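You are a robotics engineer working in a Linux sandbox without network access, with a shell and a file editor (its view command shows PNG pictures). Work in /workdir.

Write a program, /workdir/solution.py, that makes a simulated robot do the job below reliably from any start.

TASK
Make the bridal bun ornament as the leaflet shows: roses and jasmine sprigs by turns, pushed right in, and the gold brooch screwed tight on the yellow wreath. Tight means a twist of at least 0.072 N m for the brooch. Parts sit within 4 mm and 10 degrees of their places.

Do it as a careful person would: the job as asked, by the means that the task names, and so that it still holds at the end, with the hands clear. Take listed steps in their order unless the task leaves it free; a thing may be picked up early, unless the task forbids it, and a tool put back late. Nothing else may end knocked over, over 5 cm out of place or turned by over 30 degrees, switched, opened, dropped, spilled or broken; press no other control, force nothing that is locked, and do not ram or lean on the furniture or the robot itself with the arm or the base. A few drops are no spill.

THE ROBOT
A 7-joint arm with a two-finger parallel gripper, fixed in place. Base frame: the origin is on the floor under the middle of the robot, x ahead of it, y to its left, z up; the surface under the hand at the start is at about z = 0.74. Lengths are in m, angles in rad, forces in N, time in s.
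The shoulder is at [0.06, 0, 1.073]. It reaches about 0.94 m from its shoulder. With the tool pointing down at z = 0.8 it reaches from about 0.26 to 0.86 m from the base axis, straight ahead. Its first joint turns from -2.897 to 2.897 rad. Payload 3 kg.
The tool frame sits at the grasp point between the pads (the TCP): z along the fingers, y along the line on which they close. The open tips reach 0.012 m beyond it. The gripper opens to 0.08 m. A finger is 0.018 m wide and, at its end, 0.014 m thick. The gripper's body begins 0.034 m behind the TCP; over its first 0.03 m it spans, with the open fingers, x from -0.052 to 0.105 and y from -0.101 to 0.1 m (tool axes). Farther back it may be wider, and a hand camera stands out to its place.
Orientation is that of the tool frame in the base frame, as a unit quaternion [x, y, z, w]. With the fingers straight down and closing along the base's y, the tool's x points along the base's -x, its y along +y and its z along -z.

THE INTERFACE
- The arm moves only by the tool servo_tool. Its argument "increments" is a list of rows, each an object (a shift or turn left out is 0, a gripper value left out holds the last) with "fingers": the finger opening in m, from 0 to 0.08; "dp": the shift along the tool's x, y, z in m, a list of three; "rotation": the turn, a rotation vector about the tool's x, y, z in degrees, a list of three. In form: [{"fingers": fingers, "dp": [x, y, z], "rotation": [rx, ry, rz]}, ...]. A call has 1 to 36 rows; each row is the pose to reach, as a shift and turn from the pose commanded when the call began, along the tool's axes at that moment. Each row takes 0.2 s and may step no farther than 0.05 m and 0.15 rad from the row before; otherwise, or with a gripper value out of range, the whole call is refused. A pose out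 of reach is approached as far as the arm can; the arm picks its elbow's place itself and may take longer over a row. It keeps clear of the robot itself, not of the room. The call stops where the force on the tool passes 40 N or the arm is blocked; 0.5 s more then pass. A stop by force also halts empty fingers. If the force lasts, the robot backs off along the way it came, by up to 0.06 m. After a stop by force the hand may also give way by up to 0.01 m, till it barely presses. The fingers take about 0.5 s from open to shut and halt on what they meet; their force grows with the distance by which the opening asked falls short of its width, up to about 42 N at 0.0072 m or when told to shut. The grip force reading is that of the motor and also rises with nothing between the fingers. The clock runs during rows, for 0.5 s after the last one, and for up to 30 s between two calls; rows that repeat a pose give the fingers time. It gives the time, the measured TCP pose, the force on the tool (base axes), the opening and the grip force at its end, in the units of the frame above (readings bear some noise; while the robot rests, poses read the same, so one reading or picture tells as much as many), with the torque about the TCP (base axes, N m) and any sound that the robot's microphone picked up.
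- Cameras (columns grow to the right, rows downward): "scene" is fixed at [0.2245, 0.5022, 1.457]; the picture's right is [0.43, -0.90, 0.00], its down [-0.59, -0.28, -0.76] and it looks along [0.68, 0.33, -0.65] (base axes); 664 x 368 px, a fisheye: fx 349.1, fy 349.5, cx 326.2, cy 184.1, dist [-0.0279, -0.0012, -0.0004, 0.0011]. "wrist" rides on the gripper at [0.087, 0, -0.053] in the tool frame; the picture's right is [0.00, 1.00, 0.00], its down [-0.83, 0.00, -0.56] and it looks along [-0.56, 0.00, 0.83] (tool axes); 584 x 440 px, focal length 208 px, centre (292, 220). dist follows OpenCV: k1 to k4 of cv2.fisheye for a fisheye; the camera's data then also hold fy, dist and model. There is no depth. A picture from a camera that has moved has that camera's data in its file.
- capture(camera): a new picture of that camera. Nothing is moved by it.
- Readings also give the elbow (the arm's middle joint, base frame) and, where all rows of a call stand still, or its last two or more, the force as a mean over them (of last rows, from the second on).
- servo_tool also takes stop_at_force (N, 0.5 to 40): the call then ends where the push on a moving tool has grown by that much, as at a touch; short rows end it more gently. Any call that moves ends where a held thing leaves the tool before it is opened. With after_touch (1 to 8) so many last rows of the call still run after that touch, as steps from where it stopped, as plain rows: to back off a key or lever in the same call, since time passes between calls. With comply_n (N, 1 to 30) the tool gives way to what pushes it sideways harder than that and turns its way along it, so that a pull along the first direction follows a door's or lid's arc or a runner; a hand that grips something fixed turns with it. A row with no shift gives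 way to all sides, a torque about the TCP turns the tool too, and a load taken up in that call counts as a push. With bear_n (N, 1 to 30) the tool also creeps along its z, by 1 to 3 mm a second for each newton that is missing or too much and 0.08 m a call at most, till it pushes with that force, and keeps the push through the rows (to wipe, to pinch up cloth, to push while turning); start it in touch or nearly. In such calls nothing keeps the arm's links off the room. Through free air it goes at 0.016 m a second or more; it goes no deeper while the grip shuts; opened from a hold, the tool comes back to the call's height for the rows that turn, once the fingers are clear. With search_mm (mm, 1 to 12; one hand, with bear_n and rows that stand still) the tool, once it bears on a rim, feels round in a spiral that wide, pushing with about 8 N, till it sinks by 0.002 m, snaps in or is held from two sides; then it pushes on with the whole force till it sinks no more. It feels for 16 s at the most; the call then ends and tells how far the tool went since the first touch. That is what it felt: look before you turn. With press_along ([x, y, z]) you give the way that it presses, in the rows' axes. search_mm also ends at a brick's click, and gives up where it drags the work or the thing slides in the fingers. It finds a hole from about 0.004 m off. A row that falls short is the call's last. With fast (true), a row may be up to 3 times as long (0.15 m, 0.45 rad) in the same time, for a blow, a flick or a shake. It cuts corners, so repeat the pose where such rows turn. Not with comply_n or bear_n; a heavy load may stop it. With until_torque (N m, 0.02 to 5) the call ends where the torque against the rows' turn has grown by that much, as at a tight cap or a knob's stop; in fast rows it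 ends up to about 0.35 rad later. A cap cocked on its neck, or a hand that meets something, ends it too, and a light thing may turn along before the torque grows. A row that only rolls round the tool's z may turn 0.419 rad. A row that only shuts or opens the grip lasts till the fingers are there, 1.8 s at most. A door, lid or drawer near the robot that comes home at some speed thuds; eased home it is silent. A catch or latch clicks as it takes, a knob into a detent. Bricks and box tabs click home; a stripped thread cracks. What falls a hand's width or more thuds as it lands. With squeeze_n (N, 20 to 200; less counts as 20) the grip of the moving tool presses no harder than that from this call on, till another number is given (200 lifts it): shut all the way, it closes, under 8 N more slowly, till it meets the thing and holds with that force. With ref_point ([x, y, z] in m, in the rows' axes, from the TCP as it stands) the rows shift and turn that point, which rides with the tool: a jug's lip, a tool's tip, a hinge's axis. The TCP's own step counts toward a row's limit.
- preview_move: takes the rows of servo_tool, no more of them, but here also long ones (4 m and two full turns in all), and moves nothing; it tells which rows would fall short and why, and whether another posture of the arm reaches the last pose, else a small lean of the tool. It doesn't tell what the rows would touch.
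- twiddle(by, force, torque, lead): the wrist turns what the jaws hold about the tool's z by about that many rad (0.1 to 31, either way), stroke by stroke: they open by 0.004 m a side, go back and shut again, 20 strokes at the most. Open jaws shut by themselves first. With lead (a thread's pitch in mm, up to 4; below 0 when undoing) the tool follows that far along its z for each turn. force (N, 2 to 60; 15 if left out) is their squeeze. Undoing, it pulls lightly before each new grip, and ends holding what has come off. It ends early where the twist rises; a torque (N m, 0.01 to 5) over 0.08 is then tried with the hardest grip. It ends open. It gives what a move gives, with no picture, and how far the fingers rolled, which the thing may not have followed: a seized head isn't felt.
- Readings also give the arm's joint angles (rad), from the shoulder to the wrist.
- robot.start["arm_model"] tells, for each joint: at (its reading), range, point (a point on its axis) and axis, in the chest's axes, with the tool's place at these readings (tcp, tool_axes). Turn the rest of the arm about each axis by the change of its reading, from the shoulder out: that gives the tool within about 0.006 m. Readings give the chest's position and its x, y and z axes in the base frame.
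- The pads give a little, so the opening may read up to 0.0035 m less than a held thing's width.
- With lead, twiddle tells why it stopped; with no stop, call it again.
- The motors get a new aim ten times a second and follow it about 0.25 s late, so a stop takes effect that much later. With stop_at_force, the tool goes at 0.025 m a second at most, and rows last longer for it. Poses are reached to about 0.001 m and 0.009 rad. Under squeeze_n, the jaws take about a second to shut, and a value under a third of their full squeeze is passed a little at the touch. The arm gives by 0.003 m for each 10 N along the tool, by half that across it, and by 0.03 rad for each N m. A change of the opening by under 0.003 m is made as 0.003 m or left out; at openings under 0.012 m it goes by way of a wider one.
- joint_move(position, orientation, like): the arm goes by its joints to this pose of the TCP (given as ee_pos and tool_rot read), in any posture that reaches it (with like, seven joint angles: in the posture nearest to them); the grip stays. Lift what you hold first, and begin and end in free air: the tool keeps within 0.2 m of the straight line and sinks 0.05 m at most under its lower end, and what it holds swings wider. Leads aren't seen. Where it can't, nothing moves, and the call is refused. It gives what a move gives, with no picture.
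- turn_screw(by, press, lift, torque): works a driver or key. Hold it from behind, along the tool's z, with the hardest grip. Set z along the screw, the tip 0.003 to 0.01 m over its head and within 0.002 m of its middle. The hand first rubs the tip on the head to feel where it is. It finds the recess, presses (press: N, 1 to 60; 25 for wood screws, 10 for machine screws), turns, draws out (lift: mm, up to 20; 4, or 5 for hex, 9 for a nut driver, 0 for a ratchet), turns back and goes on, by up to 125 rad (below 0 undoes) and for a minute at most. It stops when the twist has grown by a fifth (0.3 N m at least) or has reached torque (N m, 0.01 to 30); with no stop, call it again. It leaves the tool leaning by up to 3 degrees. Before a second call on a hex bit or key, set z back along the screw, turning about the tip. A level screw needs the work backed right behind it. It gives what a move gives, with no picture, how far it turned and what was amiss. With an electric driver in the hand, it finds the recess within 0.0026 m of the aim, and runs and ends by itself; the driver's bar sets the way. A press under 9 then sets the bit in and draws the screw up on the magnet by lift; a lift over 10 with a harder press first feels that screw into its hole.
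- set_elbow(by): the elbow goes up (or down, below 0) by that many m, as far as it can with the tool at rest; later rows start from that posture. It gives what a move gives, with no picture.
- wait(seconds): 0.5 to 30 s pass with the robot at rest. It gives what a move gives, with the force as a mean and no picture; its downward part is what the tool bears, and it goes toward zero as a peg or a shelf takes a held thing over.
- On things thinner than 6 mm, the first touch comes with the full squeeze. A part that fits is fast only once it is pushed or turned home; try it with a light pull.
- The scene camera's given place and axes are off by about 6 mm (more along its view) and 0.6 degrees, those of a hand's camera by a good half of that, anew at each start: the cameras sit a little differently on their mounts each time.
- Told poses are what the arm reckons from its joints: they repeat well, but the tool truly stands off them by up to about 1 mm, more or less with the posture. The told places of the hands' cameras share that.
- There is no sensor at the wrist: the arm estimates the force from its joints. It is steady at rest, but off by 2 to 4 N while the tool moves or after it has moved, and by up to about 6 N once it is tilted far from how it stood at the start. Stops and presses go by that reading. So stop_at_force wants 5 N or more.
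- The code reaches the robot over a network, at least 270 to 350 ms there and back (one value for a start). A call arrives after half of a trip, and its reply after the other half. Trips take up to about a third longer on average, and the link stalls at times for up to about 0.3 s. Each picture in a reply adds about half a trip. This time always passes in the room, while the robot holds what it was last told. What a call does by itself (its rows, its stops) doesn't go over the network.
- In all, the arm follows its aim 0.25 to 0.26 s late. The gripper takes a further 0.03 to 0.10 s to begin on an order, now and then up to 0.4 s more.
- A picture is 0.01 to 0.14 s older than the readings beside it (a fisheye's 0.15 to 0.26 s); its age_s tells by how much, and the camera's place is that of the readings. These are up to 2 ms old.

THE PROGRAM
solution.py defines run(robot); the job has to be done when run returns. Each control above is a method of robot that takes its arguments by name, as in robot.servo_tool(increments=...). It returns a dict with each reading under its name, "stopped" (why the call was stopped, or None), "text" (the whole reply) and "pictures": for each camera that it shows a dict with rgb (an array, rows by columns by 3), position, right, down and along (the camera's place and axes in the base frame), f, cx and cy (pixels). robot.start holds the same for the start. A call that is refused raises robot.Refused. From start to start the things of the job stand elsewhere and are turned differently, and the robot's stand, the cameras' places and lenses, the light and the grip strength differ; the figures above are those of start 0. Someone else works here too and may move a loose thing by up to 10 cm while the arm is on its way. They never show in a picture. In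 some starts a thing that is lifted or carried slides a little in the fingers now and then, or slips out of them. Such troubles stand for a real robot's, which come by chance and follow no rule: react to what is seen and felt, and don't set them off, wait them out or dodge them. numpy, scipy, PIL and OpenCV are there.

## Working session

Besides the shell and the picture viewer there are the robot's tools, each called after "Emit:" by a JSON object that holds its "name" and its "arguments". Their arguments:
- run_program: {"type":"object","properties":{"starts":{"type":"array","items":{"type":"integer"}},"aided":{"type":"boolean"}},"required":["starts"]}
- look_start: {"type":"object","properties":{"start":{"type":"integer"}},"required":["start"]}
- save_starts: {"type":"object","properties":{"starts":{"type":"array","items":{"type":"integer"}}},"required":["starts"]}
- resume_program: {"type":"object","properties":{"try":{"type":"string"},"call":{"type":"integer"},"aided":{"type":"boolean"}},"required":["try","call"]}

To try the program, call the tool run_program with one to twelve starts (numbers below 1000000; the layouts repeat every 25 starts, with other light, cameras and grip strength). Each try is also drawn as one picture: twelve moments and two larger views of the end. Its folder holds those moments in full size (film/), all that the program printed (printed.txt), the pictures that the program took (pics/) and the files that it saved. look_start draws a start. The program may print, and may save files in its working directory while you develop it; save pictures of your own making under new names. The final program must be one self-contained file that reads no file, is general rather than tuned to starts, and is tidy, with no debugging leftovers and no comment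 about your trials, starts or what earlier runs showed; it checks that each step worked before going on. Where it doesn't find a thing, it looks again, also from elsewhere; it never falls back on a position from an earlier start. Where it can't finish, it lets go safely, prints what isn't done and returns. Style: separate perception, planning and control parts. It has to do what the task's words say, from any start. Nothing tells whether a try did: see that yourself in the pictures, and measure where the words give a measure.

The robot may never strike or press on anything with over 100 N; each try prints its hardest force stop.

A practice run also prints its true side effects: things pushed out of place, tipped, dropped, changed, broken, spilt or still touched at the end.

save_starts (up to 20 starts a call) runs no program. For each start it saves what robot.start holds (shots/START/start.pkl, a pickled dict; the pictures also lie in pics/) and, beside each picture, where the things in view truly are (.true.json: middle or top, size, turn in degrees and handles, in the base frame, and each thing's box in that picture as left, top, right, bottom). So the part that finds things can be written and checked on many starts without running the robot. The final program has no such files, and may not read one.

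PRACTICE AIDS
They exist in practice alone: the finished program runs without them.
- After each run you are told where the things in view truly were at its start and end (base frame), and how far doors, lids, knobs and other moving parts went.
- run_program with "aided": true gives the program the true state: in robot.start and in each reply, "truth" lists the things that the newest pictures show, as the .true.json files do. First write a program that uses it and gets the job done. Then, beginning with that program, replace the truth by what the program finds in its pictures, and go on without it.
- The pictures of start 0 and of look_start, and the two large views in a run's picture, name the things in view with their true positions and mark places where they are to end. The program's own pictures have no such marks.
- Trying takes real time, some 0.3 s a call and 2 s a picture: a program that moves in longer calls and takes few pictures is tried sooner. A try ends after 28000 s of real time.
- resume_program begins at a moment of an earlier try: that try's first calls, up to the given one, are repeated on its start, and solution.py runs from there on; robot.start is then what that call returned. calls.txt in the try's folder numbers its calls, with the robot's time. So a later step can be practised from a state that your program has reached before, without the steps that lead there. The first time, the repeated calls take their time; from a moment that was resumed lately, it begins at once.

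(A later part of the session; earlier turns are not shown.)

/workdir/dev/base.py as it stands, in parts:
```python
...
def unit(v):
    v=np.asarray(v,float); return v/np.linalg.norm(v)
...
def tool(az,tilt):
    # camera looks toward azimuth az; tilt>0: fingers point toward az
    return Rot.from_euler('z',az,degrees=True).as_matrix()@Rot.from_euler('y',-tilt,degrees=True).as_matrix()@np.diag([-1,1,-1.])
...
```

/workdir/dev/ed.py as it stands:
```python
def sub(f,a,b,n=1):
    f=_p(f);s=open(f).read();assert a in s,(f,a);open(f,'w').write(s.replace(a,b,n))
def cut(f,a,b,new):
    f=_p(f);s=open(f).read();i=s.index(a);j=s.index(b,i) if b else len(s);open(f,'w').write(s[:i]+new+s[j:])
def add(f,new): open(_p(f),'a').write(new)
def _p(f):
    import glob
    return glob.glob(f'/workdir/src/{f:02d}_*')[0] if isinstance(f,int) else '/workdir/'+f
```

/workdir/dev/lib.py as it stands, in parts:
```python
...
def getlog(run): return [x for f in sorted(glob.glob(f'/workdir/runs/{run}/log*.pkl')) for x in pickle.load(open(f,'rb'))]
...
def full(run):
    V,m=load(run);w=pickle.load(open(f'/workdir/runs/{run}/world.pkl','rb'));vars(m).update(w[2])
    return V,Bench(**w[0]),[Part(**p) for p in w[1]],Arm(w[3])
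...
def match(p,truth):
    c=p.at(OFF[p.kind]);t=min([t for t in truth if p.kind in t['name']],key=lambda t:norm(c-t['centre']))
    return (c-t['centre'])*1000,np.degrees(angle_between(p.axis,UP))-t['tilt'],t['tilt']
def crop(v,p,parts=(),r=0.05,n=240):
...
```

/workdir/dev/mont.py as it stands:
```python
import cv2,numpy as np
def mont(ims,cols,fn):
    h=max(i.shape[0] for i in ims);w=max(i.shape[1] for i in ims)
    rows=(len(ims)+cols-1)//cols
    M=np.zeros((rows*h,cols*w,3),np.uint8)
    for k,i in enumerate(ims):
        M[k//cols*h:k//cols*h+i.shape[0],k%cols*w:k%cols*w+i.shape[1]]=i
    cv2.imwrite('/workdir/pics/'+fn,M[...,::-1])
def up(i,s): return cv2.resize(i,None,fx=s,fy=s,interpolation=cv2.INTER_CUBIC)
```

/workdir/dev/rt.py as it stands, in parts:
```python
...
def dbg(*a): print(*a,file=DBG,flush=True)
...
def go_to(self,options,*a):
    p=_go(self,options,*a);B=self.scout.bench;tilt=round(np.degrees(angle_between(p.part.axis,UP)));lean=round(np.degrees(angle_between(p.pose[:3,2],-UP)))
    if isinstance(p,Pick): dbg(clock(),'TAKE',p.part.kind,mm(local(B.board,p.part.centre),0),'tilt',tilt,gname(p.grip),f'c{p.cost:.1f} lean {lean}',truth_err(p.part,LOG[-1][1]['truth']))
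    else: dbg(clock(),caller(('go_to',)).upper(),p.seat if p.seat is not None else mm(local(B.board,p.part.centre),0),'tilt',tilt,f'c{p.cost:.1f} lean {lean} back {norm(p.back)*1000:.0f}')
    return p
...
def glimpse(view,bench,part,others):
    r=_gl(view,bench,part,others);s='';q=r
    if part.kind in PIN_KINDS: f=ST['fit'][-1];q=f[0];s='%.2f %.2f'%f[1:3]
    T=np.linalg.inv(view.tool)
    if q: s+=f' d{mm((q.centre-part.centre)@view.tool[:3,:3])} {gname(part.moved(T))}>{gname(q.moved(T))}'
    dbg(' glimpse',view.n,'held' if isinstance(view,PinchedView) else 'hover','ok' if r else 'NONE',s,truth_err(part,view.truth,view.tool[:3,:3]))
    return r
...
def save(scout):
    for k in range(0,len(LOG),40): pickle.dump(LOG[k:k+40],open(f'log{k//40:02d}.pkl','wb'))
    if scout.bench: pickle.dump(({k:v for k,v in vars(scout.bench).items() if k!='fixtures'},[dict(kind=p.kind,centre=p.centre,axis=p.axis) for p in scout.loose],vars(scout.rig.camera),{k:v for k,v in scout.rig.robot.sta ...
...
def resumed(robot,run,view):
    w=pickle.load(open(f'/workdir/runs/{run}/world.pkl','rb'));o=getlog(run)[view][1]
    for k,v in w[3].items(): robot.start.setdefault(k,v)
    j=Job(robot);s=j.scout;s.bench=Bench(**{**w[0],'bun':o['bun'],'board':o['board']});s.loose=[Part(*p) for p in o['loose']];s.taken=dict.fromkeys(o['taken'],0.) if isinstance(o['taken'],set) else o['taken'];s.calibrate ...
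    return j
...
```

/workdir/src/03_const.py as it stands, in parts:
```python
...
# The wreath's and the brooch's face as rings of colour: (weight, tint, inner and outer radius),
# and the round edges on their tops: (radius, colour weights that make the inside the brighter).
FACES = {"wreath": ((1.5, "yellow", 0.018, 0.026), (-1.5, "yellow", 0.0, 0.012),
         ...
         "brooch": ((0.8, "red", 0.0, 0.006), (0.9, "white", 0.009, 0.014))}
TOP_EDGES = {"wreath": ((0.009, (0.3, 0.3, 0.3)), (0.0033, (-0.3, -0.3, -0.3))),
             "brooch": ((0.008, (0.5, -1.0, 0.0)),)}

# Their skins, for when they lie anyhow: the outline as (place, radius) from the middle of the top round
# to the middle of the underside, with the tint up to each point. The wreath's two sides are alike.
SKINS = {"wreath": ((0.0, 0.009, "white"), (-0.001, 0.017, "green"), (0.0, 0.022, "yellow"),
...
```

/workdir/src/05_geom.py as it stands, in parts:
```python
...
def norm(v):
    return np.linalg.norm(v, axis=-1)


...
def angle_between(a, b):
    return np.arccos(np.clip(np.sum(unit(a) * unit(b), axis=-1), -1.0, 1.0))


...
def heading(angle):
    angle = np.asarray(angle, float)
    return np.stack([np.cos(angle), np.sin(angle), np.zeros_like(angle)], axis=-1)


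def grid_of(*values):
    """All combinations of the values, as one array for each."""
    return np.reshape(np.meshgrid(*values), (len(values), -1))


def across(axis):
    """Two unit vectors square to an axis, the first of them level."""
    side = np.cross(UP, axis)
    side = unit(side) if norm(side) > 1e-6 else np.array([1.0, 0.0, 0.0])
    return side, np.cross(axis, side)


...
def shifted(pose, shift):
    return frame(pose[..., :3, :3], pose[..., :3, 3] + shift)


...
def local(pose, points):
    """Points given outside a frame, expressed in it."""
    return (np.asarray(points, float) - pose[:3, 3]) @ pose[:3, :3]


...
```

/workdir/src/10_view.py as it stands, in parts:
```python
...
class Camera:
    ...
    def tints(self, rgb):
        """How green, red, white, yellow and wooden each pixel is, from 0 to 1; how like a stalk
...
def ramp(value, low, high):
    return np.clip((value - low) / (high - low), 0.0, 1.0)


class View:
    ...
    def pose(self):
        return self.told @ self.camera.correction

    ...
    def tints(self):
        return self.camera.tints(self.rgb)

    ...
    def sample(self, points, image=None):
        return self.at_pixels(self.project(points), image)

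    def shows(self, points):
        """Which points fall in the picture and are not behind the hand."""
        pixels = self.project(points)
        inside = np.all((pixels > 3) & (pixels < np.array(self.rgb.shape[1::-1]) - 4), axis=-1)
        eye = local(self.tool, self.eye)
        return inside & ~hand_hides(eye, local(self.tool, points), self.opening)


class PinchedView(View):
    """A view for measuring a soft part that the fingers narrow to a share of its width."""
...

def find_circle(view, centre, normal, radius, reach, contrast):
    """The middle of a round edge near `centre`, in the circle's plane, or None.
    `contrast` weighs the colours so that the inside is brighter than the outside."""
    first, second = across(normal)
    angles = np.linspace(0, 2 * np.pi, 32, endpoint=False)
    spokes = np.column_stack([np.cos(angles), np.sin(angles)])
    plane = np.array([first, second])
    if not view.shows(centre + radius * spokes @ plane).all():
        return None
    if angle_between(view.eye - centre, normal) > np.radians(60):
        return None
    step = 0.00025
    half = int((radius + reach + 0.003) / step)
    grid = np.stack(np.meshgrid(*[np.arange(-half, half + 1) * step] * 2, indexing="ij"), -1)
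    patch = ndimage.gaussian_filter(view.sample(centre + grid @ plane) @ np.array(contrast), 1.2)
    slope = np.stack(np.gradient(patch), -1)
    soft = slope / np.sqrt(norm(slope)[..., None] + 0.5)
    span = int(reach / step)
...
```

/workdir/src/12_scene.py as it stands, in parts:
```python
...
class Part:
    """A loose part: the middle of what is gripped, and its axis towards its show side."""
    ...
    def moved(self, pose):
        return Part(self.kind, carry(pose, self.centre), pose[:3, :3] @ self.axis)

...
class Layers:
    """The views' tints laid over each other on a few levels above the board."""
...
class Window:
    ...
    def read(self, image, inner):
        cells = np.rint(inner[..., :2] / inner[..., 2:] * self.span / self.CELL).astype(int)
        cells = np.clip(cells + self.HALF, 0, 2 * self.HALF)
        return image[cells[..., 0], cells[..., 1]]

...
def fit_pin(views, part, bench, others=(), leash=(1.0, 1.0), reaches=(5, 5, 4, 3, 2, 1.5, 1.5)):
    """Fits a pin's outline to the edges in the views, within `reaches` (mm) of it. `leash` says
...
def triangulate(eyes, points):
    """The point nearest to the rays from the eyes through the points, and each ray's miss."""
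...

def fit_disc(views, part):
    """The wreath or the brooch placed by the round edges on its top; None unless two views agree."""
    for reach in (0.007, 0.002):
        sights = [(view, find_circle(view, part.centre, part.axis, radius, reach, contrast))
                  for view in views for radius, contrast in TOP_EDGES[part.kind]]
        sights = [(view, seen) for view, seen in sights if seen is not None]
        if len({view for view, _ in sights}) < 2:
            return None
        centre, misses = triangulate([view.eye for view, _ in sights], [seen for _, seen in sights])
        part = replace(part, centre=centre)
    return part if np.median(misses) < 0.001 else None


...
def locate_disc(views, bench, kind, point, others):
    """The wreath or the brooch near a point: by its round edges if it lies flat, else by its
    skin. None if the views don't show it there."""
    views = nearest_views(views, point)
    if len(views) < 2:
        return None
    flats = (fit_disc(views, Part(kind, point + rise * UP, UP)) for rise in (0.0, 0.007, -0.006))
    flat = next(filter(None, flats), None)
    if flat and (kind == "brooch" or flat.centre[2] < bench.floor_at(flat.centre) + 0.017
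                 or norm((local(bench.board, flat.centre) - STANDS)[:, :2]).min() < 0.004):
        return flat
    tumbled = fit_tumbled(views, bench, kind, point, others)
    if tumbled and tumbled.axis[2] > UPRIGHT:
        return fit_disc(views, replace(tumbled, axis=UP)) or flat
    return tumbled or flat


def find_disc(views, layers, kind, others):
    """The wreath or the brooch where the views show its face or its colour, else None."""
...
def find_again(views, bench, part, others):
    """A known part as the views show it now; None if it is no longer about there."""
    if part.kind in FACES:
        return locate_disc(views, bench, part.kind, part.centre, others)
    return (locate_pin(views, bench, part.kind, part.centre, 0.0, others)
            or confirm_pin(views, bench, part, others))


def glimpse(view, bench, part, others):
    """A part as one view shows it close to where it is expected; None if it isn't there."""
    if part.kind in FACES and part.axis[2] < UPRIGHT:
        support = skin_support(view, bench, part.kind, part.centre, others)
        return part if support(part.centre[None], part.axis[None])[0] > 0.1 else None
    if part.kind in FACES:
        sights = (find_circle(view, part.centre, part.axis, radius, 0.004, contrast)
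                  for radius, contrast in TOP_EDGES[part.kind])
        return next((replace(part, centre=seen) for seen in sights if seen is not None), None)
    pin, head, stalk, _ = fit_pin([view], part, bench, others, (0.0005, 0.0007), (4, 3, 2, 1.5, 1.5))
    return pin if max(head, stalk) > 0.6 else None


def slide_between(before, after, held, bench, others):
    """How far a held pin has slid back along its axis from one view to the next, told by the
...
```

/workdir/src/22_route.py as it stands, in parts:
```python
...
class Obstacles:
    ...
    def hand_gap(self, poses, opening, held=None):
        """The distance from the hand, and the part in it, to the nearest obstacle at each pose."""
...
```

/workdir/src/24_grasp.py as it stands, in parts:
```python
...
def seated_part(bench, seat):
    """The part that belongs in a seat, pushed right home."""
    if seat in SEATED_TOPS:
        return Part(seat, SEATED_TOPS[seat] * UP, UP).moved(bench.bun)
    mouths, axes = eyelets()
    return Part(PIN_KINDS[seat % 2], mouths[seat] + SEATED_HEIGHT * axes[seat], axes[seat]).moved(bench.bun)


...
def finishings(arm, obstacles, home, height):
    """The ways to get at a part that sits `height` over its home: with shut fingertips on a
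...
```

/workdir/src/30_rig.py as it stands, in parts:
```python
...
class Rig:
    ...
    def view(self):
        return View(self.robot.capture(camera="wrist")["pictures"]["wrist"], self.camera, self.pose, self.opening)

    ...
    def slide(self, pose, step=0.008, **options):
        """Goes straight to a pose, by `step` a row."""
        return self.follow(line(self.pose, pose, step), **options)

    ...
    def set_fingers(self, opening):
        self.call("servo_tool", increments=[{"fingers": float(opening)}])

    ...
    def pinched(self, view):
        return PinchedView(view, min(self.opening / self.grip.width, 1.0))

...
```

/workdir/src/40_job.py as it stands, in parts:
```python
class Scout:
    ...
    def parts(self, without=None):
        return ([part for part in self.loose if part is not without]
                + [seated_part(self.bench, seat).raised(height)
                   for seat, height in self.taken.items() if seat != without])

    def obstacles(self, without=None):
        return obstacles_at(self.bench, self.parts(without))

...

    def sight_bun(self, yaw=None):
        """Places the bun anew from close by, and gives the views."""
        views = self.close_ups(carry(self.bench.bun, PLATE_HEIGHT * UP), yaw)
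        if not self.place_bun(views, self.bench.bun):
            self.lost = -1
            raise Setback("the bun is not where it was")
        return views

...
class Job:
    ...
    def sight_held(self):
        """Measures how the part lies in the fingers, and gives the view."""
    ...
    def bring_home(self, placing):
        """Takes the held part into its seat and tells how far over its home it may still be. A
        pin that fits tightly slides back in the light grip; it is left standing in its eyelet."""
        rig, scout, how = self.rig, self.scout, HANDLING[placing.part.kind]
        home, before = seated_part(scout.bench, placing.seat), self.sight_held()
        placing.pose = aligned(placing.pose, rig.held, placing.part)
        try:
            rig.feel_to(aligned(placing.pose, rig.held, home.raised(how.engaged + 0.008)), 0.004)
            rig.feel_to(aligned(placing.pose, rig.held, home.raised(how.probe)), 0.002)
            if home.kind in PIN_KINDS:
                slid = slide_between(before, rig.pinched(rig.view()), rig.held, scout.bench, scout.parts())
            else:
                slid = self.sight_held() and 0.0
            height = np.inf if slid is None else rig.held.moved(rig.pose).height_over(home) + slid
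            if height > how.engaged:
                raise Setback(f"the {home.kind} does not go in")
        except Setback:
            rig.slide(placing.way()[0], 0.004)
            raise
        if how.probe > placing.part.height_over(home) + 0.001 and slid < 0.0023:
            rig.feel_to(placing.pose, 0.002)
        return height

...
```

View /workdir/pics/m1.png

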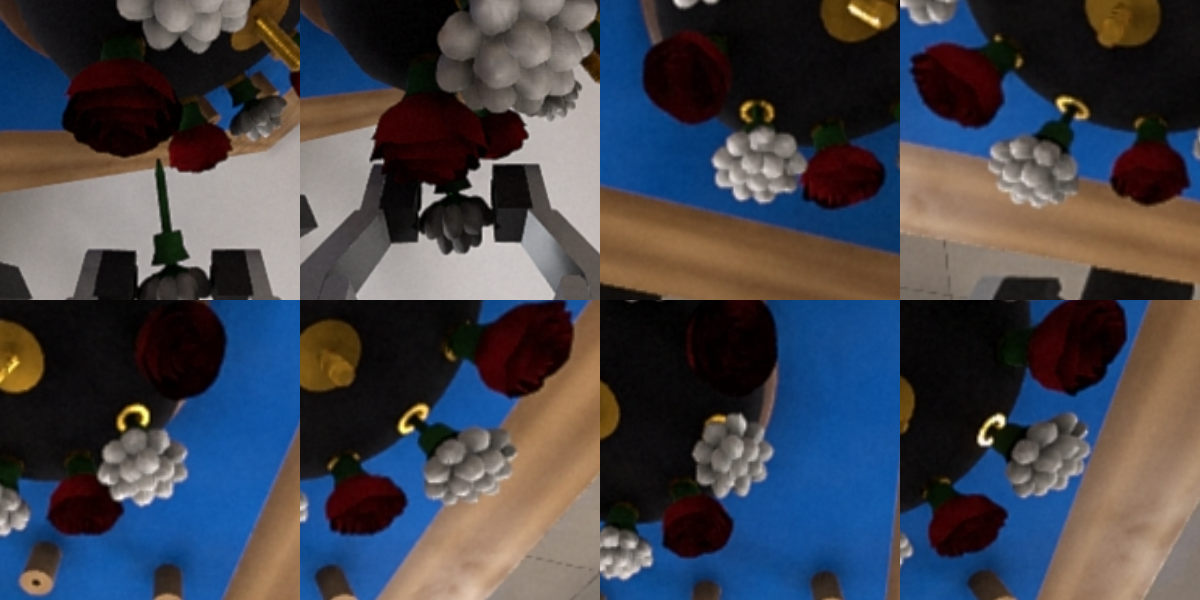

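```bash
cd /workdir && grep -n ' 77[3-9]\.\| 78[0-9]\.\| 79[0-9]\.' runs/047_start59/calls.txt | cut -d: -f2 | tr '\n' ';'; cat dev/s19.py | head -30; grep -h 'slide [0-9]' runs/047_start59/dbg.txt | cut -c1-60; grep -h 'push_to' runs/047_start59/dbg.txt | cut -c1-70
```

```text
361 773.0 s servo_tool;362 773.3 s capture;363 775.2 s servo_tool;364 777.8 s servo_tool;365 778.1 s capture;366 779.9 s servo_tool;367 781.5 s servo_tool;368 783.0 s servo_tool;369 788.9 s servo_tool;370 793.1 s servo_tool;371 794.7 s servo_tool;372 797.0 s servo_tool;373 797.3 s capture;374 799.4 s servo_tool;375 799.7 s capture;exec(open('/workdir/dev/rt.py').read())
def run(robot):
    cl=robot.start['clock'];RUN=min(glob.glob('/workdir/runs/043_*'),key=lambda d:norm(np.array(getlog(d.split('/')[-1])[-1][1]['last']['ee_pos'])-robot.start['ee_pos'])).split('/')[-1]
    j=resumed(robot,RUN,-1);s=j.scout;s.loose=[p for p in s.loose if p.kind in PIN_KINDS]
    fs=j.free_seats;j.free_seats=lambda k:[] if k in PIN_KINDS else fs(k);j.clear_round_bun=lambda:False
    def rd(): j.rig.grip=None;j.tight=True;raise KeyboardInterrupt
    j.run_down=rd
    try: j.work()
    except KeyboardInterrupt: print('brooch engaged')
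    finally: save(s)
 slide 16 -0.6 TRUE err [-1.0,-0.2,-0.1] dtilt -0 (25)
 slide 25 0.2 TRUE err [-0.4,-0.4,0.2] dtilt 1 (24)
 slide 37 -0.2 TRUE err [0.1,0.1,-0.2] dtilt 1 (24)
 slide 49 0.2 TRUE err [-0.4,-0.1,0.5] dtilt 1 (24)
 slide 61 -0.6 TRUE err [-0.1,-0.2,-0.2] dtilt 2 (23)
 slide 70 3.8 TRUE err [0.1,0.2,3.6] dtilt 0 (25)
 slide 82 4.6 TRUE err [2.0,-0.0,3.9] dtilt -0 (25)
 slide 94 3.8 TRUE err [2.5,0.2,3.5] dtilt -0 (25)
 slide 103 4.2 TRUE err [2.4,-0.1,2.7] dtilt -0 (25)
 slide 119 2.2 TRUE err [0.4,-0.1,0.6] dtilt 1 (24)
  97.7 push_to w0.0/30.6 F[0,1,4] err [-0.0,-0.1,0.5] 0.4    
  158.6 push_to w0.0/35.0 F[-1,-1,1] err [-0.8,-0.5,0.4] 0.3    
  258.9 push_to w0.0/33.3 F[-2,0,4] err [-0.1,-0.6,0.4] 0.2    
  363.8 push_to w0.0/34.6 F[-1,1,1] err [-0.2,0.5,1.4] 0.1    
  364.9 push_to w0.0/34.8 F[0,0,6] err [-0.8,-0.4,0.6] 0.4    
  464.0 push_to w0.0/32.3 F[-1,-2,0] err [-0.5,-0.4,0.7] 0.2    
  524.4 push_to w0.0/34.5 F[1,1,4] err [-0.4,-0.3,1.3] 0.4    
  525.6 push_to w0.0/34.7 F[-1,1,4] err [0.5,-0.5,-0.2] 0.3    
  621.5 push_to w0.0/31.8 F[-3,0,6] err [0.0,0.6,2.6] 0.3    
  622.7 push_to w0.0/32.2 F[-3,0,5] err [-0.1,-0.1,0.2] 0.2    
  725.4 push_to w0.0/34.2 F[-1,-3,4] err [0.1,0.3,1.7] 0.2    
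  726.5 push_to w0.0/34.4 F[-1,-3,4] err [-0.0,0.7,-0.2] 0.6    
  793.1 push_to w0.0/35.3 F[-2,0,2] err [1.5,-0.1,12.1] 0.3 stopped in
  810.8 push_to w0.0/34.6 F[-1,0,2] err [1.7,1.2,12.4] 0.2 stopped in 
  825.4 push_to w0.0/35.1 F[-11,-8,20] err [1.9,1.3,9.5] 0.3    
  827.2 push_to w0.0/0.0 F[0,-1,0] err [1.0,1.8,7.2] 0.7 stopped in ro
  928.0 push_to w0.0/32.3 F[2,-3,3] err [0.3,0.3,3.7] 0.2    
  929.3 push_to w0.0/32.9 F[2,-3,5] err [-0.2,0.2,-0.3] 0.4    
```

```bash
cd /workdir && cat > dev/t2.py <<'E'
exec(open('/workdir/dev/lib.py').read())
ims=[]
for run,k in (('047_start55',134),('047_start55',140),('047_start58',152),('047_start58',158)):
    V,B,P,arm=full(run);L=getlog(run)
    v=V[k];h=L[k][1]['held'];p=Part(*h).moved(v.tool)
    pv=PinchedView(v,min(v.opening/0.0315,1))
    first,second=across(p.axis);a=np.linspace(0,2*np.pi,32,endpoint=False);ring=p.centre+0.008*np.column_stack([np.cos(a),np.sin(a)])@np.array([first,second])
    print(run,k,v.opening,h[1]*1000,pv.shows(ring).sum(),np.degrees(angle_between(v.eye-p.centre,p.axis)),local(v.tool,v.eye))
    ims.append(crop(v,p.centre,[p],r=0.03,n=300))
mont(ims,4,'m1.png')
E
python dev/t2.py
```

```text
047_start55 134 0.0313 [0.065  0.     1.7148] 32 60.204315628440874 [ 0.0876 -0.0008 -0.0485]
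047_start55 140 0.0306 [-0.1696  0.      2.0752] 32 60.06635953854262 [ 0.0878 -0.0008 -0.0484]
047_start58 152 0.0307 [0.4249 0.     1.7889] 32 61.520610262514 [ 0.0804 -0.0018 -0.0418]
047_start58 158 0.0304 [0.2851 0.     2.1579] 32 61.064968744248745 [ 0.0806 -0.002  -0.0421]
```

View /workdir/pics/m1.png

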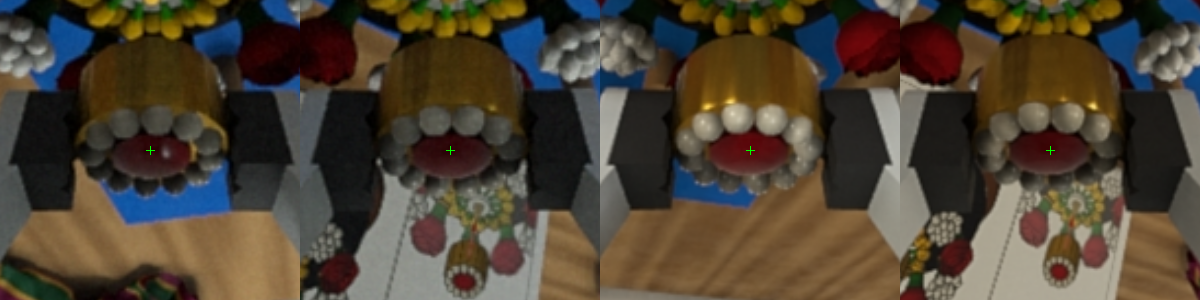

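```bash
cd /workdir && python - <<'E'
exec(open('dev/ed.py').read())
sub(10,"def find_circle(view, centre, normal, radius, reach, contrast):","def find_circle(view, centre, normal, radius, reach, contrast, slant=60.0):")
sub(10,'''or None.
    `contrast` weighs the colours so that the inside is brighter than the outside."""''','''or None. `contrast` weighs the
    colours so that the inside is brighter than the outside; `slant` (degrees) is the most oblique sight to trust."""''')
sub(10,"> np.radians(60):","> np.radians(slant):")
sub(12,"radius, 0.004, contrast)","radius, 0.004, contrast, 72.0)")
E
cat > dev/t3.py <<'E'
exec(open('/workdir/dev/lib.py').read())
import os
for d in sorted(glob.glob('/workdir/runs/04[027]_*')):
    run=os.path.basename(d);V,B,P,arm=full(run);L=getlog(run);out=[]
    for k,(v,(t,o)) in enumerate(zip(V,L)):
        if t=='sight_held' and o['held'][0] in FACES:
            p=Part(*o['held']).moved(v.tool);w=PinchedView(v,min(v.opening/HANDLING[p.kind].width,1))
        elif t=='take':
            p=min((Part(*q) for q in o['loose']),key=lambda q:norm(q.centre-v.tool[:3,3]+0.045*UP));w=v
            if p.kind not in FACES: continue
        else: continue
        s=glimpse(w,B,p,[]);R=v.tool[:3,:3]
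        tr=[x for x in v.truth if p.kind in x['name']]
        out.append(f"{t[0]}{p.kind[0]}"+(f"{k}:NONE" if s is None else ':%.1f'%norm(match(s,tr)[0][:2]) if tr else ':?'))
    print(run[4:],*out)
E
python dev/t3.py
cat > dev/s20.py <<'E'
exec(open('/workdir/dev/rt.py').read())
def state(j,seat,tag):
    v=j.rig.view();t=j.rig.robot.capture(camera='scene')['truth']+v.truth;p=seated_part(j.scout.bench,seat)
    t=min([t for t in t if p.kind in t['name']],key=lambda t:norm(p.centre-t['centre']))
    d=np.array(t['centre'])-p.at(-0.016);a,b=across(p.axis);dbg('STATE',tag,'h',round(d@p.axis*1000,1),'side',round(d@a*1000,1),'in',round(d@b*1000,1),'tilt',t['tilt'])
def run(robot):
    j=resumed(robot,'047_start59',103);s=j.scout;rig=j.rig;seat=7;s.taken[7]=0.0207
    try:
        state(j,7,'released')
        home=seated_part(s.bench,seat)
        pl=j.go_to(finishings(rig.arm,s.obstacles(seat),home,s.taken[seat]));state(j,7,'hover')
        a,b=across(home.axis);dbg('axes',np.round(np.array([a,b,home.axis])@pl.pose[:3,:3],2).tolist())
        for h in (0.023,0.02,0.017,0.014,0.011):
            rig.slide(shifted(pl.pose,h*home.axis),0.002,stop_at_force=8);state(j,7,h)
    finally: save(s)
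E
echo "exec(open('/workdir/dev/s20.py').read())" > solution.py
```

```text
start27 tw:0.2 sw:1.0 sw:0.6 tb:0.1 sb:0.9 sb:1.3
start28 tw:0.6 sw:0.8 sw:0.6 tb:0.4 sb:0.3 sb:0.3
start32 tw:0.5 sw:0.4 sw:0.3 tb:0.9 sb:0.4 sb:3.2
start36 tw:0.3 sw:1.2 sw:0.8 tb:0.4 sb:1.1 sb:1.4
start45 tw:0.4 sw:0.6 sw:1.5 tb:0.4 sb:0.5 sb:0.9
start46 tw:1.3 sw:2.1 sw:1.7 tb:1.2 sb:1.4 sb170:NONE tb:2.3 sb:2.0 sb:0.4
start51 tw:0.7 sw:0.7 sw:0.5 tb:0.8 sb:0.6 sb:1.2
start54 tw:0.7 sw:0.8 sw:1.5 tb131:NONE tb:0.4 sb137:NONE tb:0.8 sb:1.1 sb:0.9
start55 tw:0.8 sw:0.4 sw:0.6 tb:0.1 sb:1.0 tb:0.7 sb:1.7 tb:1.2 sb:2.2 tb:0.8 sb:1.6 tb:0.2 sb158:NONE tb:0.9 sb:0.5 sb:1.0 tb:1.1 sb:1.4 tb:0.6 sb177:NONE tb:1.2 sb:0.6 sb:1.0
start56 tw:2.4 sw:2.5 sw:2.9 tb:2.1 sb139:NONE tb:2.6 sb:2.3 sb:2.3
start58 tw:0.8 sw:0.9 sw:0.8 tb:0.3 sb152:NONE tb:0.5 sb158:NONE tb:1.5 sb:1.8 tb:0.9 sb:0.6 tb:0.4 sb176:NONE tb:0.6 sb:0.6 tb:1.0 sb:0.8
start59 tw:0.2 sw:0.6 sw:0.1 tb:0.4 sb:0.9 sb:0.4
start60 tw:0.6 sw:1.0 sw:0.1 tb:0.4 sb:1.6 sb:7.1
start62 tw:0.8 sw:0.4 sw:0.6 tb:0.3 sb:1.2 sb:0.5
start63 tw:0.6 sw:0.4 sw:0.2 tb:1.3 sb:2.6 sb:1.8
start64 tw:0.5 sw:1.6 sw:2.1 tb169:NONE tb:0.6 sb:1.6 sb:2.4
start65 tw:0.9 sw:1.3 sw:1.0 tb:1.5 sb:1.9 sb:1.5
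start66 tw:1.1 sw:0.8 sw:0.3 tb:0.8 sb131:NONE tb:0.8 sb137:NONE tb140:NONE tb:1.4 sb:0.4 sb:0.7
```

Emit:
{"name": "resume_program", "arguments": {"try": "047_start59", "call": 367, "aided": true}}

```text
start 59: the program ran to its end; ended at 803 s after 21 calls; force stops 0; side effects: juda jasmine4 is still touched; picture: runs/048_start59/film.png
truly, at the start (base frame, m): rose pin middle [0.553, 0.16, 0.765], turned -123.0 degrees; jasmine sprig middle [0.495, 0.386, 0.765], turned -138.0 degrees; rose pin middle [0.161, 0.692, 0.764], turned -11.0 degrees; jasmine sprig middle [0.411, 0.679, 0.749], turned -97.0 degrees; rose pin middle [0.17, 0.469, 0.766], turned -129.0 degrees; jasmine sprig middle [0.294, 0.608, 0.78], turned 155.0 degrees; rose pin middle [0.449, 0.301, 0.78], turned -158.0 degrees; jasmine sprig middle [0.376, 0.265, 0.749], turned -149.0 degrees; rose pin middle [0.374, 0.621, 0.765], turned 161.0 degrees; jasmine sprig middle [0.521, 0.228, 0.765], turned 164.0 degrees; crown wreath middle [0.213, 0.633, 0.768], turned -45.0 degrees; brooch middle [0.598, 0.247, 0.771], turned 135.0 degrees
truly, at the end (base frame, m): rose pin middle [0.394, 0.404, 0.81], turned -31.0 degrees; jasmine sprig middle [0.422, 0.401, 0.81], turned -64.0 degrees; rose pin middle [0.456, 0.467, 0.81], turned -67.0 degrees; jasmine sprig middle [0.411, 0.679, 0.749], turned -97.0 degrees; rose pin middle [0.447, 0.413, 0.81], turned -17.0 degrees; jasmine sprig middle [0.435, 0.487, 0.811], turned -139.0 degrees; rose pin middle [0.369, 0.453, 0.81], turned 178.0 degrees; jasmine sprig middle [0.373, 0.424, 0.822], turned 87.0 degrees; rose pin middle [0.407, 0.491, 0.81], turned -22.0 degrees; jasmine sprig middle [0.383, 0.478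, 0.81], turned -27.0 degrees; crown wreath middle [0.213, 0.633, 0.768], turned -45.0 degrees; brooch middle [0.598, 0.247, 0.771], turned 135.0 degrees; bun pad middle [0.414, 0.445, 0.793], turned -45.0 degrees; bun board middle [0.407, 0.438, 0.759], turned -45.0 degrees; bun ornament leaflet middle [0.588, 0.66, 0.873], turned -48.0 degrees
```

```bash
cd /workdir; grep -v view runs/048*/dbg.txt | cut -c1-140
```

```text
  781.5 __init__ w32.0/0.0 F[-1,0,1]     
STATE released h 20.7 side -0.8 in -0.6 tilt 25
  784.1 run w0.0/35.0 F[-1,0,1]     
  790.0 run w0.0/34.7 F[0,2,1] err [0.2,0.4,0.1] 0.2    
790s v1 RUN [-16,-40,73] tilt 25 c2.1 lean 20 back 35
STATE hover h 19.9 side 0.1 in 3.4 tilt 15
axes [[-0.75, 0.64, 0.13], [0.63, 0.77, -0.11], [-0.17, -0.0, -0.98]]
  793.1 run w0.0/34.8 F[-1,1,0] err [0.2,-0.4,0.3] 0.3    
STATE 0.023 h 19.9 side 0.1 in 3.4 tilt 15
  795.4 run w0.0/34.3 F[0,0,-1] err [-0.2,-0.1,0.1] 0.5    
STATE 0.02 h 19.9 side 0.1 in 3.4 tilt 15
  797.7 run w0.0/35.2 F[-1,1,1] err [0.3,-0.2,0.4] 0.4    
STATE 0.017 h 17.5 side -0.3 in 3.8 tilt 15
  799.9 run w0.0/35.0 F[-3,2,1] err [-0.4,0.5,0.4] 0.4    
STATE 0.014 h 14.2 side -0.7 in 3.8 tilt 15
  802.2 run w0.0/35.0 F[-2,1,2] err [0.4,-0.1,-0.1] 0.3    
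STATE 0.011 h 10.8 side 0.2 in 4.1 tilt 14
```

```bash
cd /workdir && cat > dev/t3.py <<'E'
exec(open('/workdir/dev/lib.py').read())
import os
def find_gem(view, brooch):
    spots = np.column_stack(grid_of(*[np.arange(-0.012, 0.0121, 0.0005)] * 2))
    spots, centre = spots[norm(spots) < 0.0115] @ across(brooch.axis), brooch.centre
    for _ in range(6):
        r, g, b = view.sample(centre + spots).T
        gem = ramp((r + b - 2 * g) / (r + b + 2 * g + 10), 0.08, 0.2) * (r > g)
        centre = centre + gem @ spots / max(gem.sum(), 1)
    return replace(brooch, centre=centre),gem.mean()
A={'t':[],'s':[]}
for d in sorted(glob.glob('/workdir/runs/04[027]_*')):
    run=os.path.basename(d);V,B,P,arm=full(run);L=getlog(run);out=[]
    for k,(v,(t,o)) in enumerate(zip(V,L)):
        if t=='sight_held' and o['held'][0]=='brooch':
            p=Part(*o['held']).moved(v.tool);w=PinchedView(v,min(v.opening/HANDLING[p.kind].width,1))
        elif t=='take':
            p=min((Part(*q) for q in o['loose']),key=lambda q:norm(q.centre-v.tool[:3,3]+0.045*UP));w=v
            if p.kind!='brooch': continue
        else: continue
        s,m=find_gem(w,p);R=v.tool[:3,:3]
        tr=[x for x in v.truth if p.kind in x['name']]
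        e=(s.centre-p.centre)@R*1000
        out.append(f"{t[0]}{e[0]:.1f}/{m:.2f}");A[t[0]].append([*e[:2],*(match(s,tr)[0]@R)[:2],*(match(p,tr)[0]@R)[:2],m])
    print(run[4:],*out[:12])
for k,a in A.items(): a=np.array(a);print(k,a.mean(0),a.std(0),np.abs(a).max(0),sep='\n')
E
python dev/t3.py
cat > dev/s20b.py <<'E'
exec(open('/workdir/dev/s20.py').read())
def run(robot):
    j=resumed(robot,'047_start59',103);s=j.scout;rig=j.rig;seat=7;s.taken[7]=0.0207
    dbg('gaps',[round(float(s.obstacles().hand_gap(rig.pose[None],w)[0])*1000,1) for w in (0.032,0.016,0)])
    rig.set_fingers(0.0);state(j,7,'shut')
E
echo "exec(open('/workdir/dev/s20b.py').read())" > solution.py
```

```text
start27 t-1.1/0.48 s-1.3/0.42 s0.5/0.42
start28 t0.1/0.53 s0.5/0.51 s-0.1/0.52
start32 t-1.9/0.47 s-1.3/0.43 s-3.5/0.47
start36 t0.1/0.52 s-2.5/0.50 s0.4/0.50
start45 t-0.6/0.47 s0.3/0.45 s-0.8/0.44
start46 t-0.7/0.43 s-2.2/0.49 s-3.7/0.42 t-0.8/0.52 s-1.2/0.51 s1.4/0.49
start51 t-1.0/0.48 s-1.3/0.54 s-1.8/0.54
start54 t-0.8/0.47 t-0.3/0.48 s-0.3/0.41 t-0.3/0.52 s-0.8/0.49 s-0.6/0.47
start55 t-0.7/0.45 s-0.7/0.35 t-0.9/0.51 s-1.1/0.41 t-0.6/0.51 s-0.9/0.41 t-1.0/0.43 s-1.5/0.38 t-0.4/0.43 s-0.0/0.36 t-0.7/0.54 s-0.7/0.47
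start56 t-0.3/0.49 s-0.5/0.39 t-0.8/0.53 s-0.8/0.46 s0.0/0.47
start58 t-0.4/0.52 s-0.5/0.46 t-0.1/0.51 s0.3/0.41 t-1.0/0.48 s-1.5/0.38 t-0.0/0.50 s-0.2/0.43 t-0.9/0.51 s-0.5/0.32 t-0.5/0.52 s0.1/0.43
start59 t-0.7/0.45 s-1.8/0.50 s-2.4/0.48
start60 t-0.3/0.48 s-1.4/0.41 s-4.6/0.49
start62 t-0.1/0.52 s-0.9/0.47 s0.5/0.46
start63 t-0.8/0.55 s-2.4/0.54 s0.6/0.54
start64 t-0.4/0.48 t-0.2/0.52 s-1.6/0.50 s-1.8/0.50
start65 t-0.1/0.55 s-0.5/0.51 s-0.4/0.52
start66 t-0.6/0.54 s-0.6/0.46 t-0.7/0.49 s-1.1/0.45 t-0.9/0.54 t-0.7/0.57 s-1.4/0.51 s-0.8/0.51
t
[-0.6376  0.0985 -0.7262  0.126  -0.0886  0.0276  0.4977]
[0.4119 0.3053 0.7083 0.6535 0.6164 0.6186 0.0347]
[1.8993 0.6233 2.6787 2.022  1.9199 1.9984 0.5699]
s
[-0.9094  0.104  -1.1054  0.1088 -0.196   0.0047  0.4561]
[1.1064 0.4732 1.2354 0.791  0.9143 0.6471 0.0522]
[4.5852 1.2014 6.9545 2.6148 2.6976 1.9687 0.5443]
```

Emit:
{"name": "resume_program", "arguments": {"try": "047_start59", "call": 367, "aided": true}}

```text
start 59: the program ran to its end; ended at 784 s after 3 calls; force stops 0; side effects: juda jasmine4 is still touched; picture: runs/049_start59/film.png
truly, at the start (base frame, m): rose pin middle [0.553, 0.16, 0.765], turned -123.0 degrees; jasmine sprig middle [0.495, 0.386, 0.765], turned -138.0 degrees; rose pin middle [0.161, 0.692, 0.764], turned -11.0 degrees; jasmine sprig middle [0.411, 0.679, 0.749], turned -97.0 degrees; rose pin middle [0.17, 0.469, 0.766], turned -129.0 degrees; jasmine sprig middle [0.294, 0.608, 0.78], turned 155.0 degrees; rose pin middle [0.449, 0.301, 0.78], turned -158.0 degrees; jasmine sprig middle [0.376, 0.265, 0.749], turned -149.0 degrees; rose pin middle [0.374, 0.621, 0.765], turned 161.0 degrees; jasmine sprig middle [0.521, 0.228, 0.765],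 turned 164.0 degrees; crown wreath middle [0.213, 0.633, 0.768], turned -45.0 degrees; brooch middle [0.598, 0.247, 0.771], turned 135.0 degrees
truly, at the end (base frame, m): rose pin middle [0.394, 0.404, 0.81], turned -31.0 degrees; jasmine sprig middle [0.422, 0.401, 0.81], turned -64.0 degrees; rose pin middle [0.456, 0.467, 0.81], turned -67.0 degrees; rose pin middle [0.447, 0.413, 0.81], turned -17.0 degrees; jasmine sprig middle [0.435, 0.487, 0.811], turned -139.0 degrees; rose pin middle [0.369, 0.453, 0.81], turned 178.0 degrees; jasmine sprig middle [0.369, 0.422, 0.83], turned 87.0 degrees; rose pin middle [0.407, 0.491, 0.81], turned -22.0 degrees; jasmine sprig middle [0.383, 0.478, 0.81], turned -27.0 degrees; crown wreath middle [0.213, 0.633, 0.768], turned -45.0 degrees; brooch middle [0.598, 0.247, 0.771], turned 135.0 degrees; bun pad middle [0.414, 0.445, 0.793], turned -45.0 degrees; bun board middle [0.407, 0.438, 0.759], turned -45.0 degrees; bun ornament leaflet middle [0.588, 0.66, 0.873], turned -48.0 degrees
```

```bash
cd /workdir; grep -v view runs/049*/dbg.txt | cut -c1-140
```

```text
  781.5 __init__ w32.0/0.0 F[-1,0,1]     
gaps [2.7, -0.8, -1.3]
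  782.8 run w0.0/34.8 F[-1,0,1]     
STATE shut h 19.9 side 0.1 in 3.4 tilt 15
```

```bash
cd /workdir && for r in 047_start60 042_start32; do sed -n '/FIT brooch/,$p' runs/$r/dbg.txt | head -12 | cut -c1-130; done; cat > dev/t2.py <<'E'
exec(open('/workdir/dev/lib.py').read())
ims=[]
for run in ('047_start60','042_start32'):
    V,B,P,arm=full(run);L=getlog(run)
    for k,(v,(t,o)) in enumerate(zip(V,L)):
        if t=='sight_held' and o['held'][0]=='brooch':
            p=Part(*o['held']).moved(v.tool);ims.append(crop(v,p.centre,[p],r=0.03,n=240));print([(x['centre'],x['tilt']) for x in v.truth if 'brooch' in x['name'] or 'pad' in x['name']],p.centre)
mont(ims,4,'m1.png')
E
python dev/t2.py
```

```text
1199s v148 FIT brooch tilt 0 c0.2 lean 0 back 31
  view 148 sight_held
 glimpse 148 held ok  d[-1.4,-0.0,-0.0] a-0d1>a-0d1 TRUE err [0.0,-0.7,1.5] dtilt 0 (0)
  1201.2 bring_home w31.3/20.5 F[4,1,2] err [0.5,0.3,-0.0] 0.4    
  1203.7 bring_home w30.7/17.9 F[2,-1,-5] err [-0.3,-0.9,-0.3] 0.2 stopped in row 7: the force on the tool changed by as much as w
  view 149 sight_held
 glimpse 149 held ok  d[-4.7,-0.1,-0.0] a-0d1>a-0d1 TRUE err [-2.4,0.6,3.9] dtilt 0 (0)
  1265.2 run_down w47.5/0.0 F[3,0,-1]    15.708 
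  1334.7 run_down w47.5/0.1 F[2,0,1]    15.708 
  1341.1 wind_back w47.5/0.0 F[2,-1,2] err [0.4,0.3,0.1] 0.3    
  1342.4 screw_tight w30.9/19.2 F[3,0,0]     
  1350.5 twist w30.9/19.1 F[4,-2,8]     
1126s v137 FIT brooch tilt 0 c0.2 lean 0 back 31
  view 137 sight_held
 glimpse 137 held ok  d[-0.3,0.4,-0.0] a-0d2>a-0d2 TRUE err [-0.1,-0.3,0.1] dtilt 0 (0)
  1128.2 bring_home w31.4/21.7 F[1,1,0] err [-0.4,0.5,0.1] 0.2    
  1131.0 bring_home w30.6/21.6 F[0,0,0] err [-0.2,-0.3,-0.6] 0.1    
  view 138 sight_held
 glimpse 138 held ok  d[-2.1,-0.1,-0.0] a-0d2>a-0d2 TRUE err [-1.0,0.6,1.9] dtilt 0 (0)
  1192.6 run_down w47.6/0.1 F[2,0,0]    16.581 
  1259.4 run_down w47.6/0.1 F[2,1,1]    15.708 
  1265.7 wind_back w47.6/0.1 F[0,-4,-1] err [-0.4,0.1,-0.5] 0.3    
  1271.5 screw_tight w31.2/6.3 F[0,-4,-1]     
  1278.8 twist w30.8/20.5 F[2,-1,1]  stopped in row 21: the torque grew by the amount asked; the commanded pose is now the meas   
[([0.379, 0.551, 0.872], 0), ([0.379, 0.552, 0.793], 0)] [0.3796 0.5512 0.8785]
[([0.38, 0.549, 0.844], 0), ([0.379, 0.548, 0.793], 0)] [0.3784 0.5509 0.8481]
[([0.414, 0.515, 0.872], 0), ([0.414, 0.516, 0.793], 0)] [0.414  0.5153 0.8799]
[([0.416, 0.515, 0.842], 0), ([0.416, 0.515, 0.793], 0)] [0.4148 0.5148 0.8481]
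```

View /workdir/pics/m1.png

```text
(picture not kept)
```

```bash
cd /workdir && grep -n "find_gem\|askew" src/*.py | head; python - <<'E'
exec(open('dev/ed.py').read())
sub(12,'''def fit_disc(views, part):''','''def find_gem(view, brooch):
    """Where the brooch's red stone shows near its expected place; None if it doesn't."""
    spots = np.column_stack(grid_of(*[np.linspace(-0.012, 0.012, 49)] * 2))
    spots, centre = spots[norm(spots) < 0.0115] @ across(brooch.axis) + 0.0005 * brooch.axis, brooch.centre
    for _ in range(6):
        red, green, blue = view.sample(centre + spots).T
        gem = ramp((red + blue - 2 * green) / (red + blue + 2 * green + 10), 0.08, 0.2) * (red > green)
        centre = centre + gem @ spots / max(gem.sum(), 1) - 0.0005 * brooch.axis
    return centre if 0.25 < gem.mean() < 0.7 else None


def fit_disc(views, part):''')
sub(12,'''    if part.kind in FACES:
        sights = (find_circle(''','''    if part.kind == "brooch":
        gem = find_gem(view, part)
        return part if gem is not None and norm(gem - part.centre) < 0.003 else None
    if part.kind == "wreath":
        sights = (find_circle(''')
sub(40,'''            if home.kind in PIN_KINDS:
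                slid = slide_between(before, rig.pinched(rig.view()), rig.held, scout.bench, scout.parts())
            else:
                slid = self.sight_held() and 0.0
''','''            slid = 0.0
            if home.kind in PIN_KINDS:
                slid = slide_between(before, rig.pinched(rig.view()), rig.held, scout.bench, scout.parts())
            elif home.kind == "wreath":
                self.sight_held()
''')
E
cat > dev/t4.py <<'E'
exec(open('/workdir/dev/lib.py').read())
import os
A={'c':[],'g':[]}
for d in sorted(glob.glob('/workdir/runs/04[027]_*')):
    run=os.path.basename(d);V,B,P,arm=full(run);L=getlog(run);out=[]
    k=0
    while k<len(V)-1:
        if L[k][0]==L[k+1][0] and L[k][0] in('inspect','sight_bun') and not L[k][1]['held']:
            vs=V[k:k+2];tr=[x for x in vs[0].truth if 'brooch' in x['name']];k+=1
            if tr and all(norm(v.eye-tr[0]['centre'])<0.19 and v.shows(np.array(tr[0]['centre'])+0.008*UP) for v in vs):
                p=Part('brooch',np.array(tr[0]['centre'])+0.008*UP,UP);q=replace(p,centre=p.centre+[0.001,-0.001,0.001])
                c=fit_disc(vs,q);g=[find_gem(v,q) for v in vs]
                g=None if any(x is None for x in g) else triangulate([v.eye for v in vs],g)[0]
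                if c: A['c'].append((c.centre-p.centre)*1000)
                if g is not None: A['g'].append((g-p.centre)*1000)
                out.append(L[k][0][0]+('c' if c else '-')+('g' if g is not None else '-'))
        k+=1
    print(run[4:],*out)
for k,a in A.items(): a=np.array(a);print(k,a.mean(0),a.std(0),np.abs(a).max(0))
E
python dev/t4.py
```

```text
src/24_grasp.py:174:    askew = np.arccos(np.abs(way @ rotations[:, :, :2]).max(1))
src/24_grasp.py:175:    costs = np.where(askew < 0.55, 3 * askew + 200 * np.abs(offset) + 2 * ramp(height, -0.005, 0.003), np.inf)
start27 icg icg icg icg icg icg scg
start28 icg icg scg
start32 icg i-g icg scg
start36 i-- icg scg
start45 icg icg scg
start46 i-g icg icg icg icg scg
start51 icg icg scg
start54 i-g icg icg icg icg icg scg
start55 icg icg icg icg icg icg icg icg icg icg icg icg icg icg scg
start56 icg icg icg icg scg
start58 icg icg icg icg icg icg icg icg icg icg icg icg
start59 i-g i-g icg scg
start60 i-g icg icg i-g icg icg icg icg scg
start62 icg icg icg icg icg icg icg scg
start63 icg icg scg
start64 icg icg icg icg i-g icg icg icg icg icg icg icg scg
start65 icg icg scg
start66 icg icg icg icg scg
c [ 0.2485 -0.0811 -0.2029] [0.4433 0.6447 0.6358] [1.7703 2.1737 2.1364]
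g [ 0.1569 -0.1323 -0.4465] [0.4795 0.6363 0.6332] [1.7609 2.5358 1.7972]
```

```bash
cd /workdir && python - <<'E'
exec(open('dev/ed.py').read())
sub(12,'''    """Where the brooch's red stone shows near its expected place; None if it doesn't."""''','''    """Where the brooch's red stone shows amid its pearls, near its expected place; None if it doesn't."""''')
sub(12,'''    return centre if 0.25 < gem.mean() < 0.7 else None
''','''    pearls = centre + 0.012 * unit(spots[::20])
    ringed = view.shows(pearls).all() and view.sample(pearls, view.tints["white"]).mean() > 0.3
    return centre if ringed and 0.25 < gem.mean() < 0.7 else None


def top_sights(view, part, reach, slant=60.0):
    """The sightings in one view of the middle of the wreath's or the brooch's top."""
    if part.kind == "brooch":
        sights = [find_gem(view, part)] if angle_between(view.eye - part.centre, part.axis) < np.radians(slant) else []
    else:
        sights = [find_circle(view, part.centre, part.axis, radius, reach, contrast, slant)
                  for radius, contrast in WREATH_EDGES]
    return [seen for seen in sights if seen is not None and norm(seen - part.centre) < 1.5 * reach + 0.001]
''')
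sub(12,'''        sights = [(view, find_circle(view, part.centre, part.axis, radius, reach, contrast))
                  for view in views for radius, contrast in TOP_EDGES[part.kind]]
        sights = [(view, seen) for view, seen in sights if seen is not None]
''','''        sights = [(view, seen) for view in views for seen in top_sights(view, part, reach)]
''')
sub(12,"placed by the round edges on its top; None","placed by the middle of its top; None")
sub(12,"by its round edges if it lies flat","by its top if it lies flat")
cut(12,'''    if part.kind == "brooch":
        gem = find_gem''','''    pin, head, stalk, _ = fit_pin([view]''','''    if part.kind == "brooch":
        return part if top_sights(view, part, 0.0014, 72.0) else None
    if part.kind == "wreath":
        return next((replace(part, centre=seen) for seen in top_sights(view, part, 0.004, 72.0)), None)
''')
cut(3,"TOP_EDGES = {","\n# Their skins","WREATH_EDGES = ((0.009, (0.3, 0.3, 0.3)), (0.0033, (-0.3, -0.3, -0.3)))\n")
sub(3,"and the round edges on their tops:","and the round edges on the wreath's top:")
E
cat > dev/t3.py <<'E'
exec(open('/workdir/dev/lib.py').read())
import os
for d in sorted(glob.glob('/workdir/runs/04[027]_*')):
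    run=os.path.basename(d);V,B,P,arm=full(run);L=getlog(run);out=[]
    n=next(k for k,(t,o) in enumerate(L) if t=='inspect');vs=[v for v,(t,o) in zip(V[:n],L) if t=='tour'];b=replace(B,bun=L[n][1]['bun'])
    lay=Layers(vs,b,TABLE_LEVELS);w=find_disc(vs,lay,'wreath',[]);q=find_disc(vs,lay,'brooch',[w]);out.append('survey %.1f'%norm(match(q,sum((v.truth for v in vs),[]))[0]) if q else 'survey NONE')
    for k,(v,(t,o)) in enumerate(zip(V,L)):
        if t=='sight_held' and o['held'][0] in FACES:
            p=Part(*o['held']).moved(v.tool);w=PinchedView(v,min(v.opening/HANDLING[p.kind].width,1))
            if p.kind=='brooch' and L[k-1][0]==t: continue
        elif t=='take':
            p=min((Part(*q) for q in o['loose']),key=lambda q:norm(q.centre-v.tool[:3,3]+0.045*UP));w=v
            if p.kind not in FACES: continue
        else: continue
        s=glimpse(w,B,p,[])
        if s is None: out.append(f"{t[0]}{p.kind[0]}{k}:NONE")
        if p.kind=='brooch' and t[0]=='s': out.append('%.2f'%w.sample(p.centre+0.012*heading(ROLLS),w.tints['white']).mean())
    print(run[4:],*out[:9])
E
python dev/t3.py; python dev/t4.py | grep -- '-'
```

```text
start27 survey 1.1 0.48
start28 survey 0.7 0.92
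start32 survey 0.1 0.62
start36 survey 0.8 0.72
start45 survey 0.6 0.79
start46 survey 1.0 0.54 0.84
start51 survey 0.8 0.57
start54 survey 0.3 0.40 0.90
start55 survey 0.4 0.62 0.65 0.63 0.59 0.67 0.77 0.77 0.46
start56 survey 2.2 0.58 0.96
start58 survey 0.7 0.91 0.72 0.54 0.72 0.50 0.84 0.68
start59 survey 0.6 0.63
start60 survey 0.4 0.62
start62 survey 1.4 0.75
start63 survey 0.5 0.62
start64 survey 0.9 0.83
start65 survey 1.7 0.86
start66 survey 1.1 0.40 0.59 0.55
start36 i-- icg scg
c [ 0.1573 -0.1328 -0.4401] [0.4793 0.637  0.6294] [1.7559 2.5379 1.8222]
g [ 0.1569 -0.1323 -0.4465] [0.4795 0.6363 0.6332] [1.7609 2.5358 1.7972]
```

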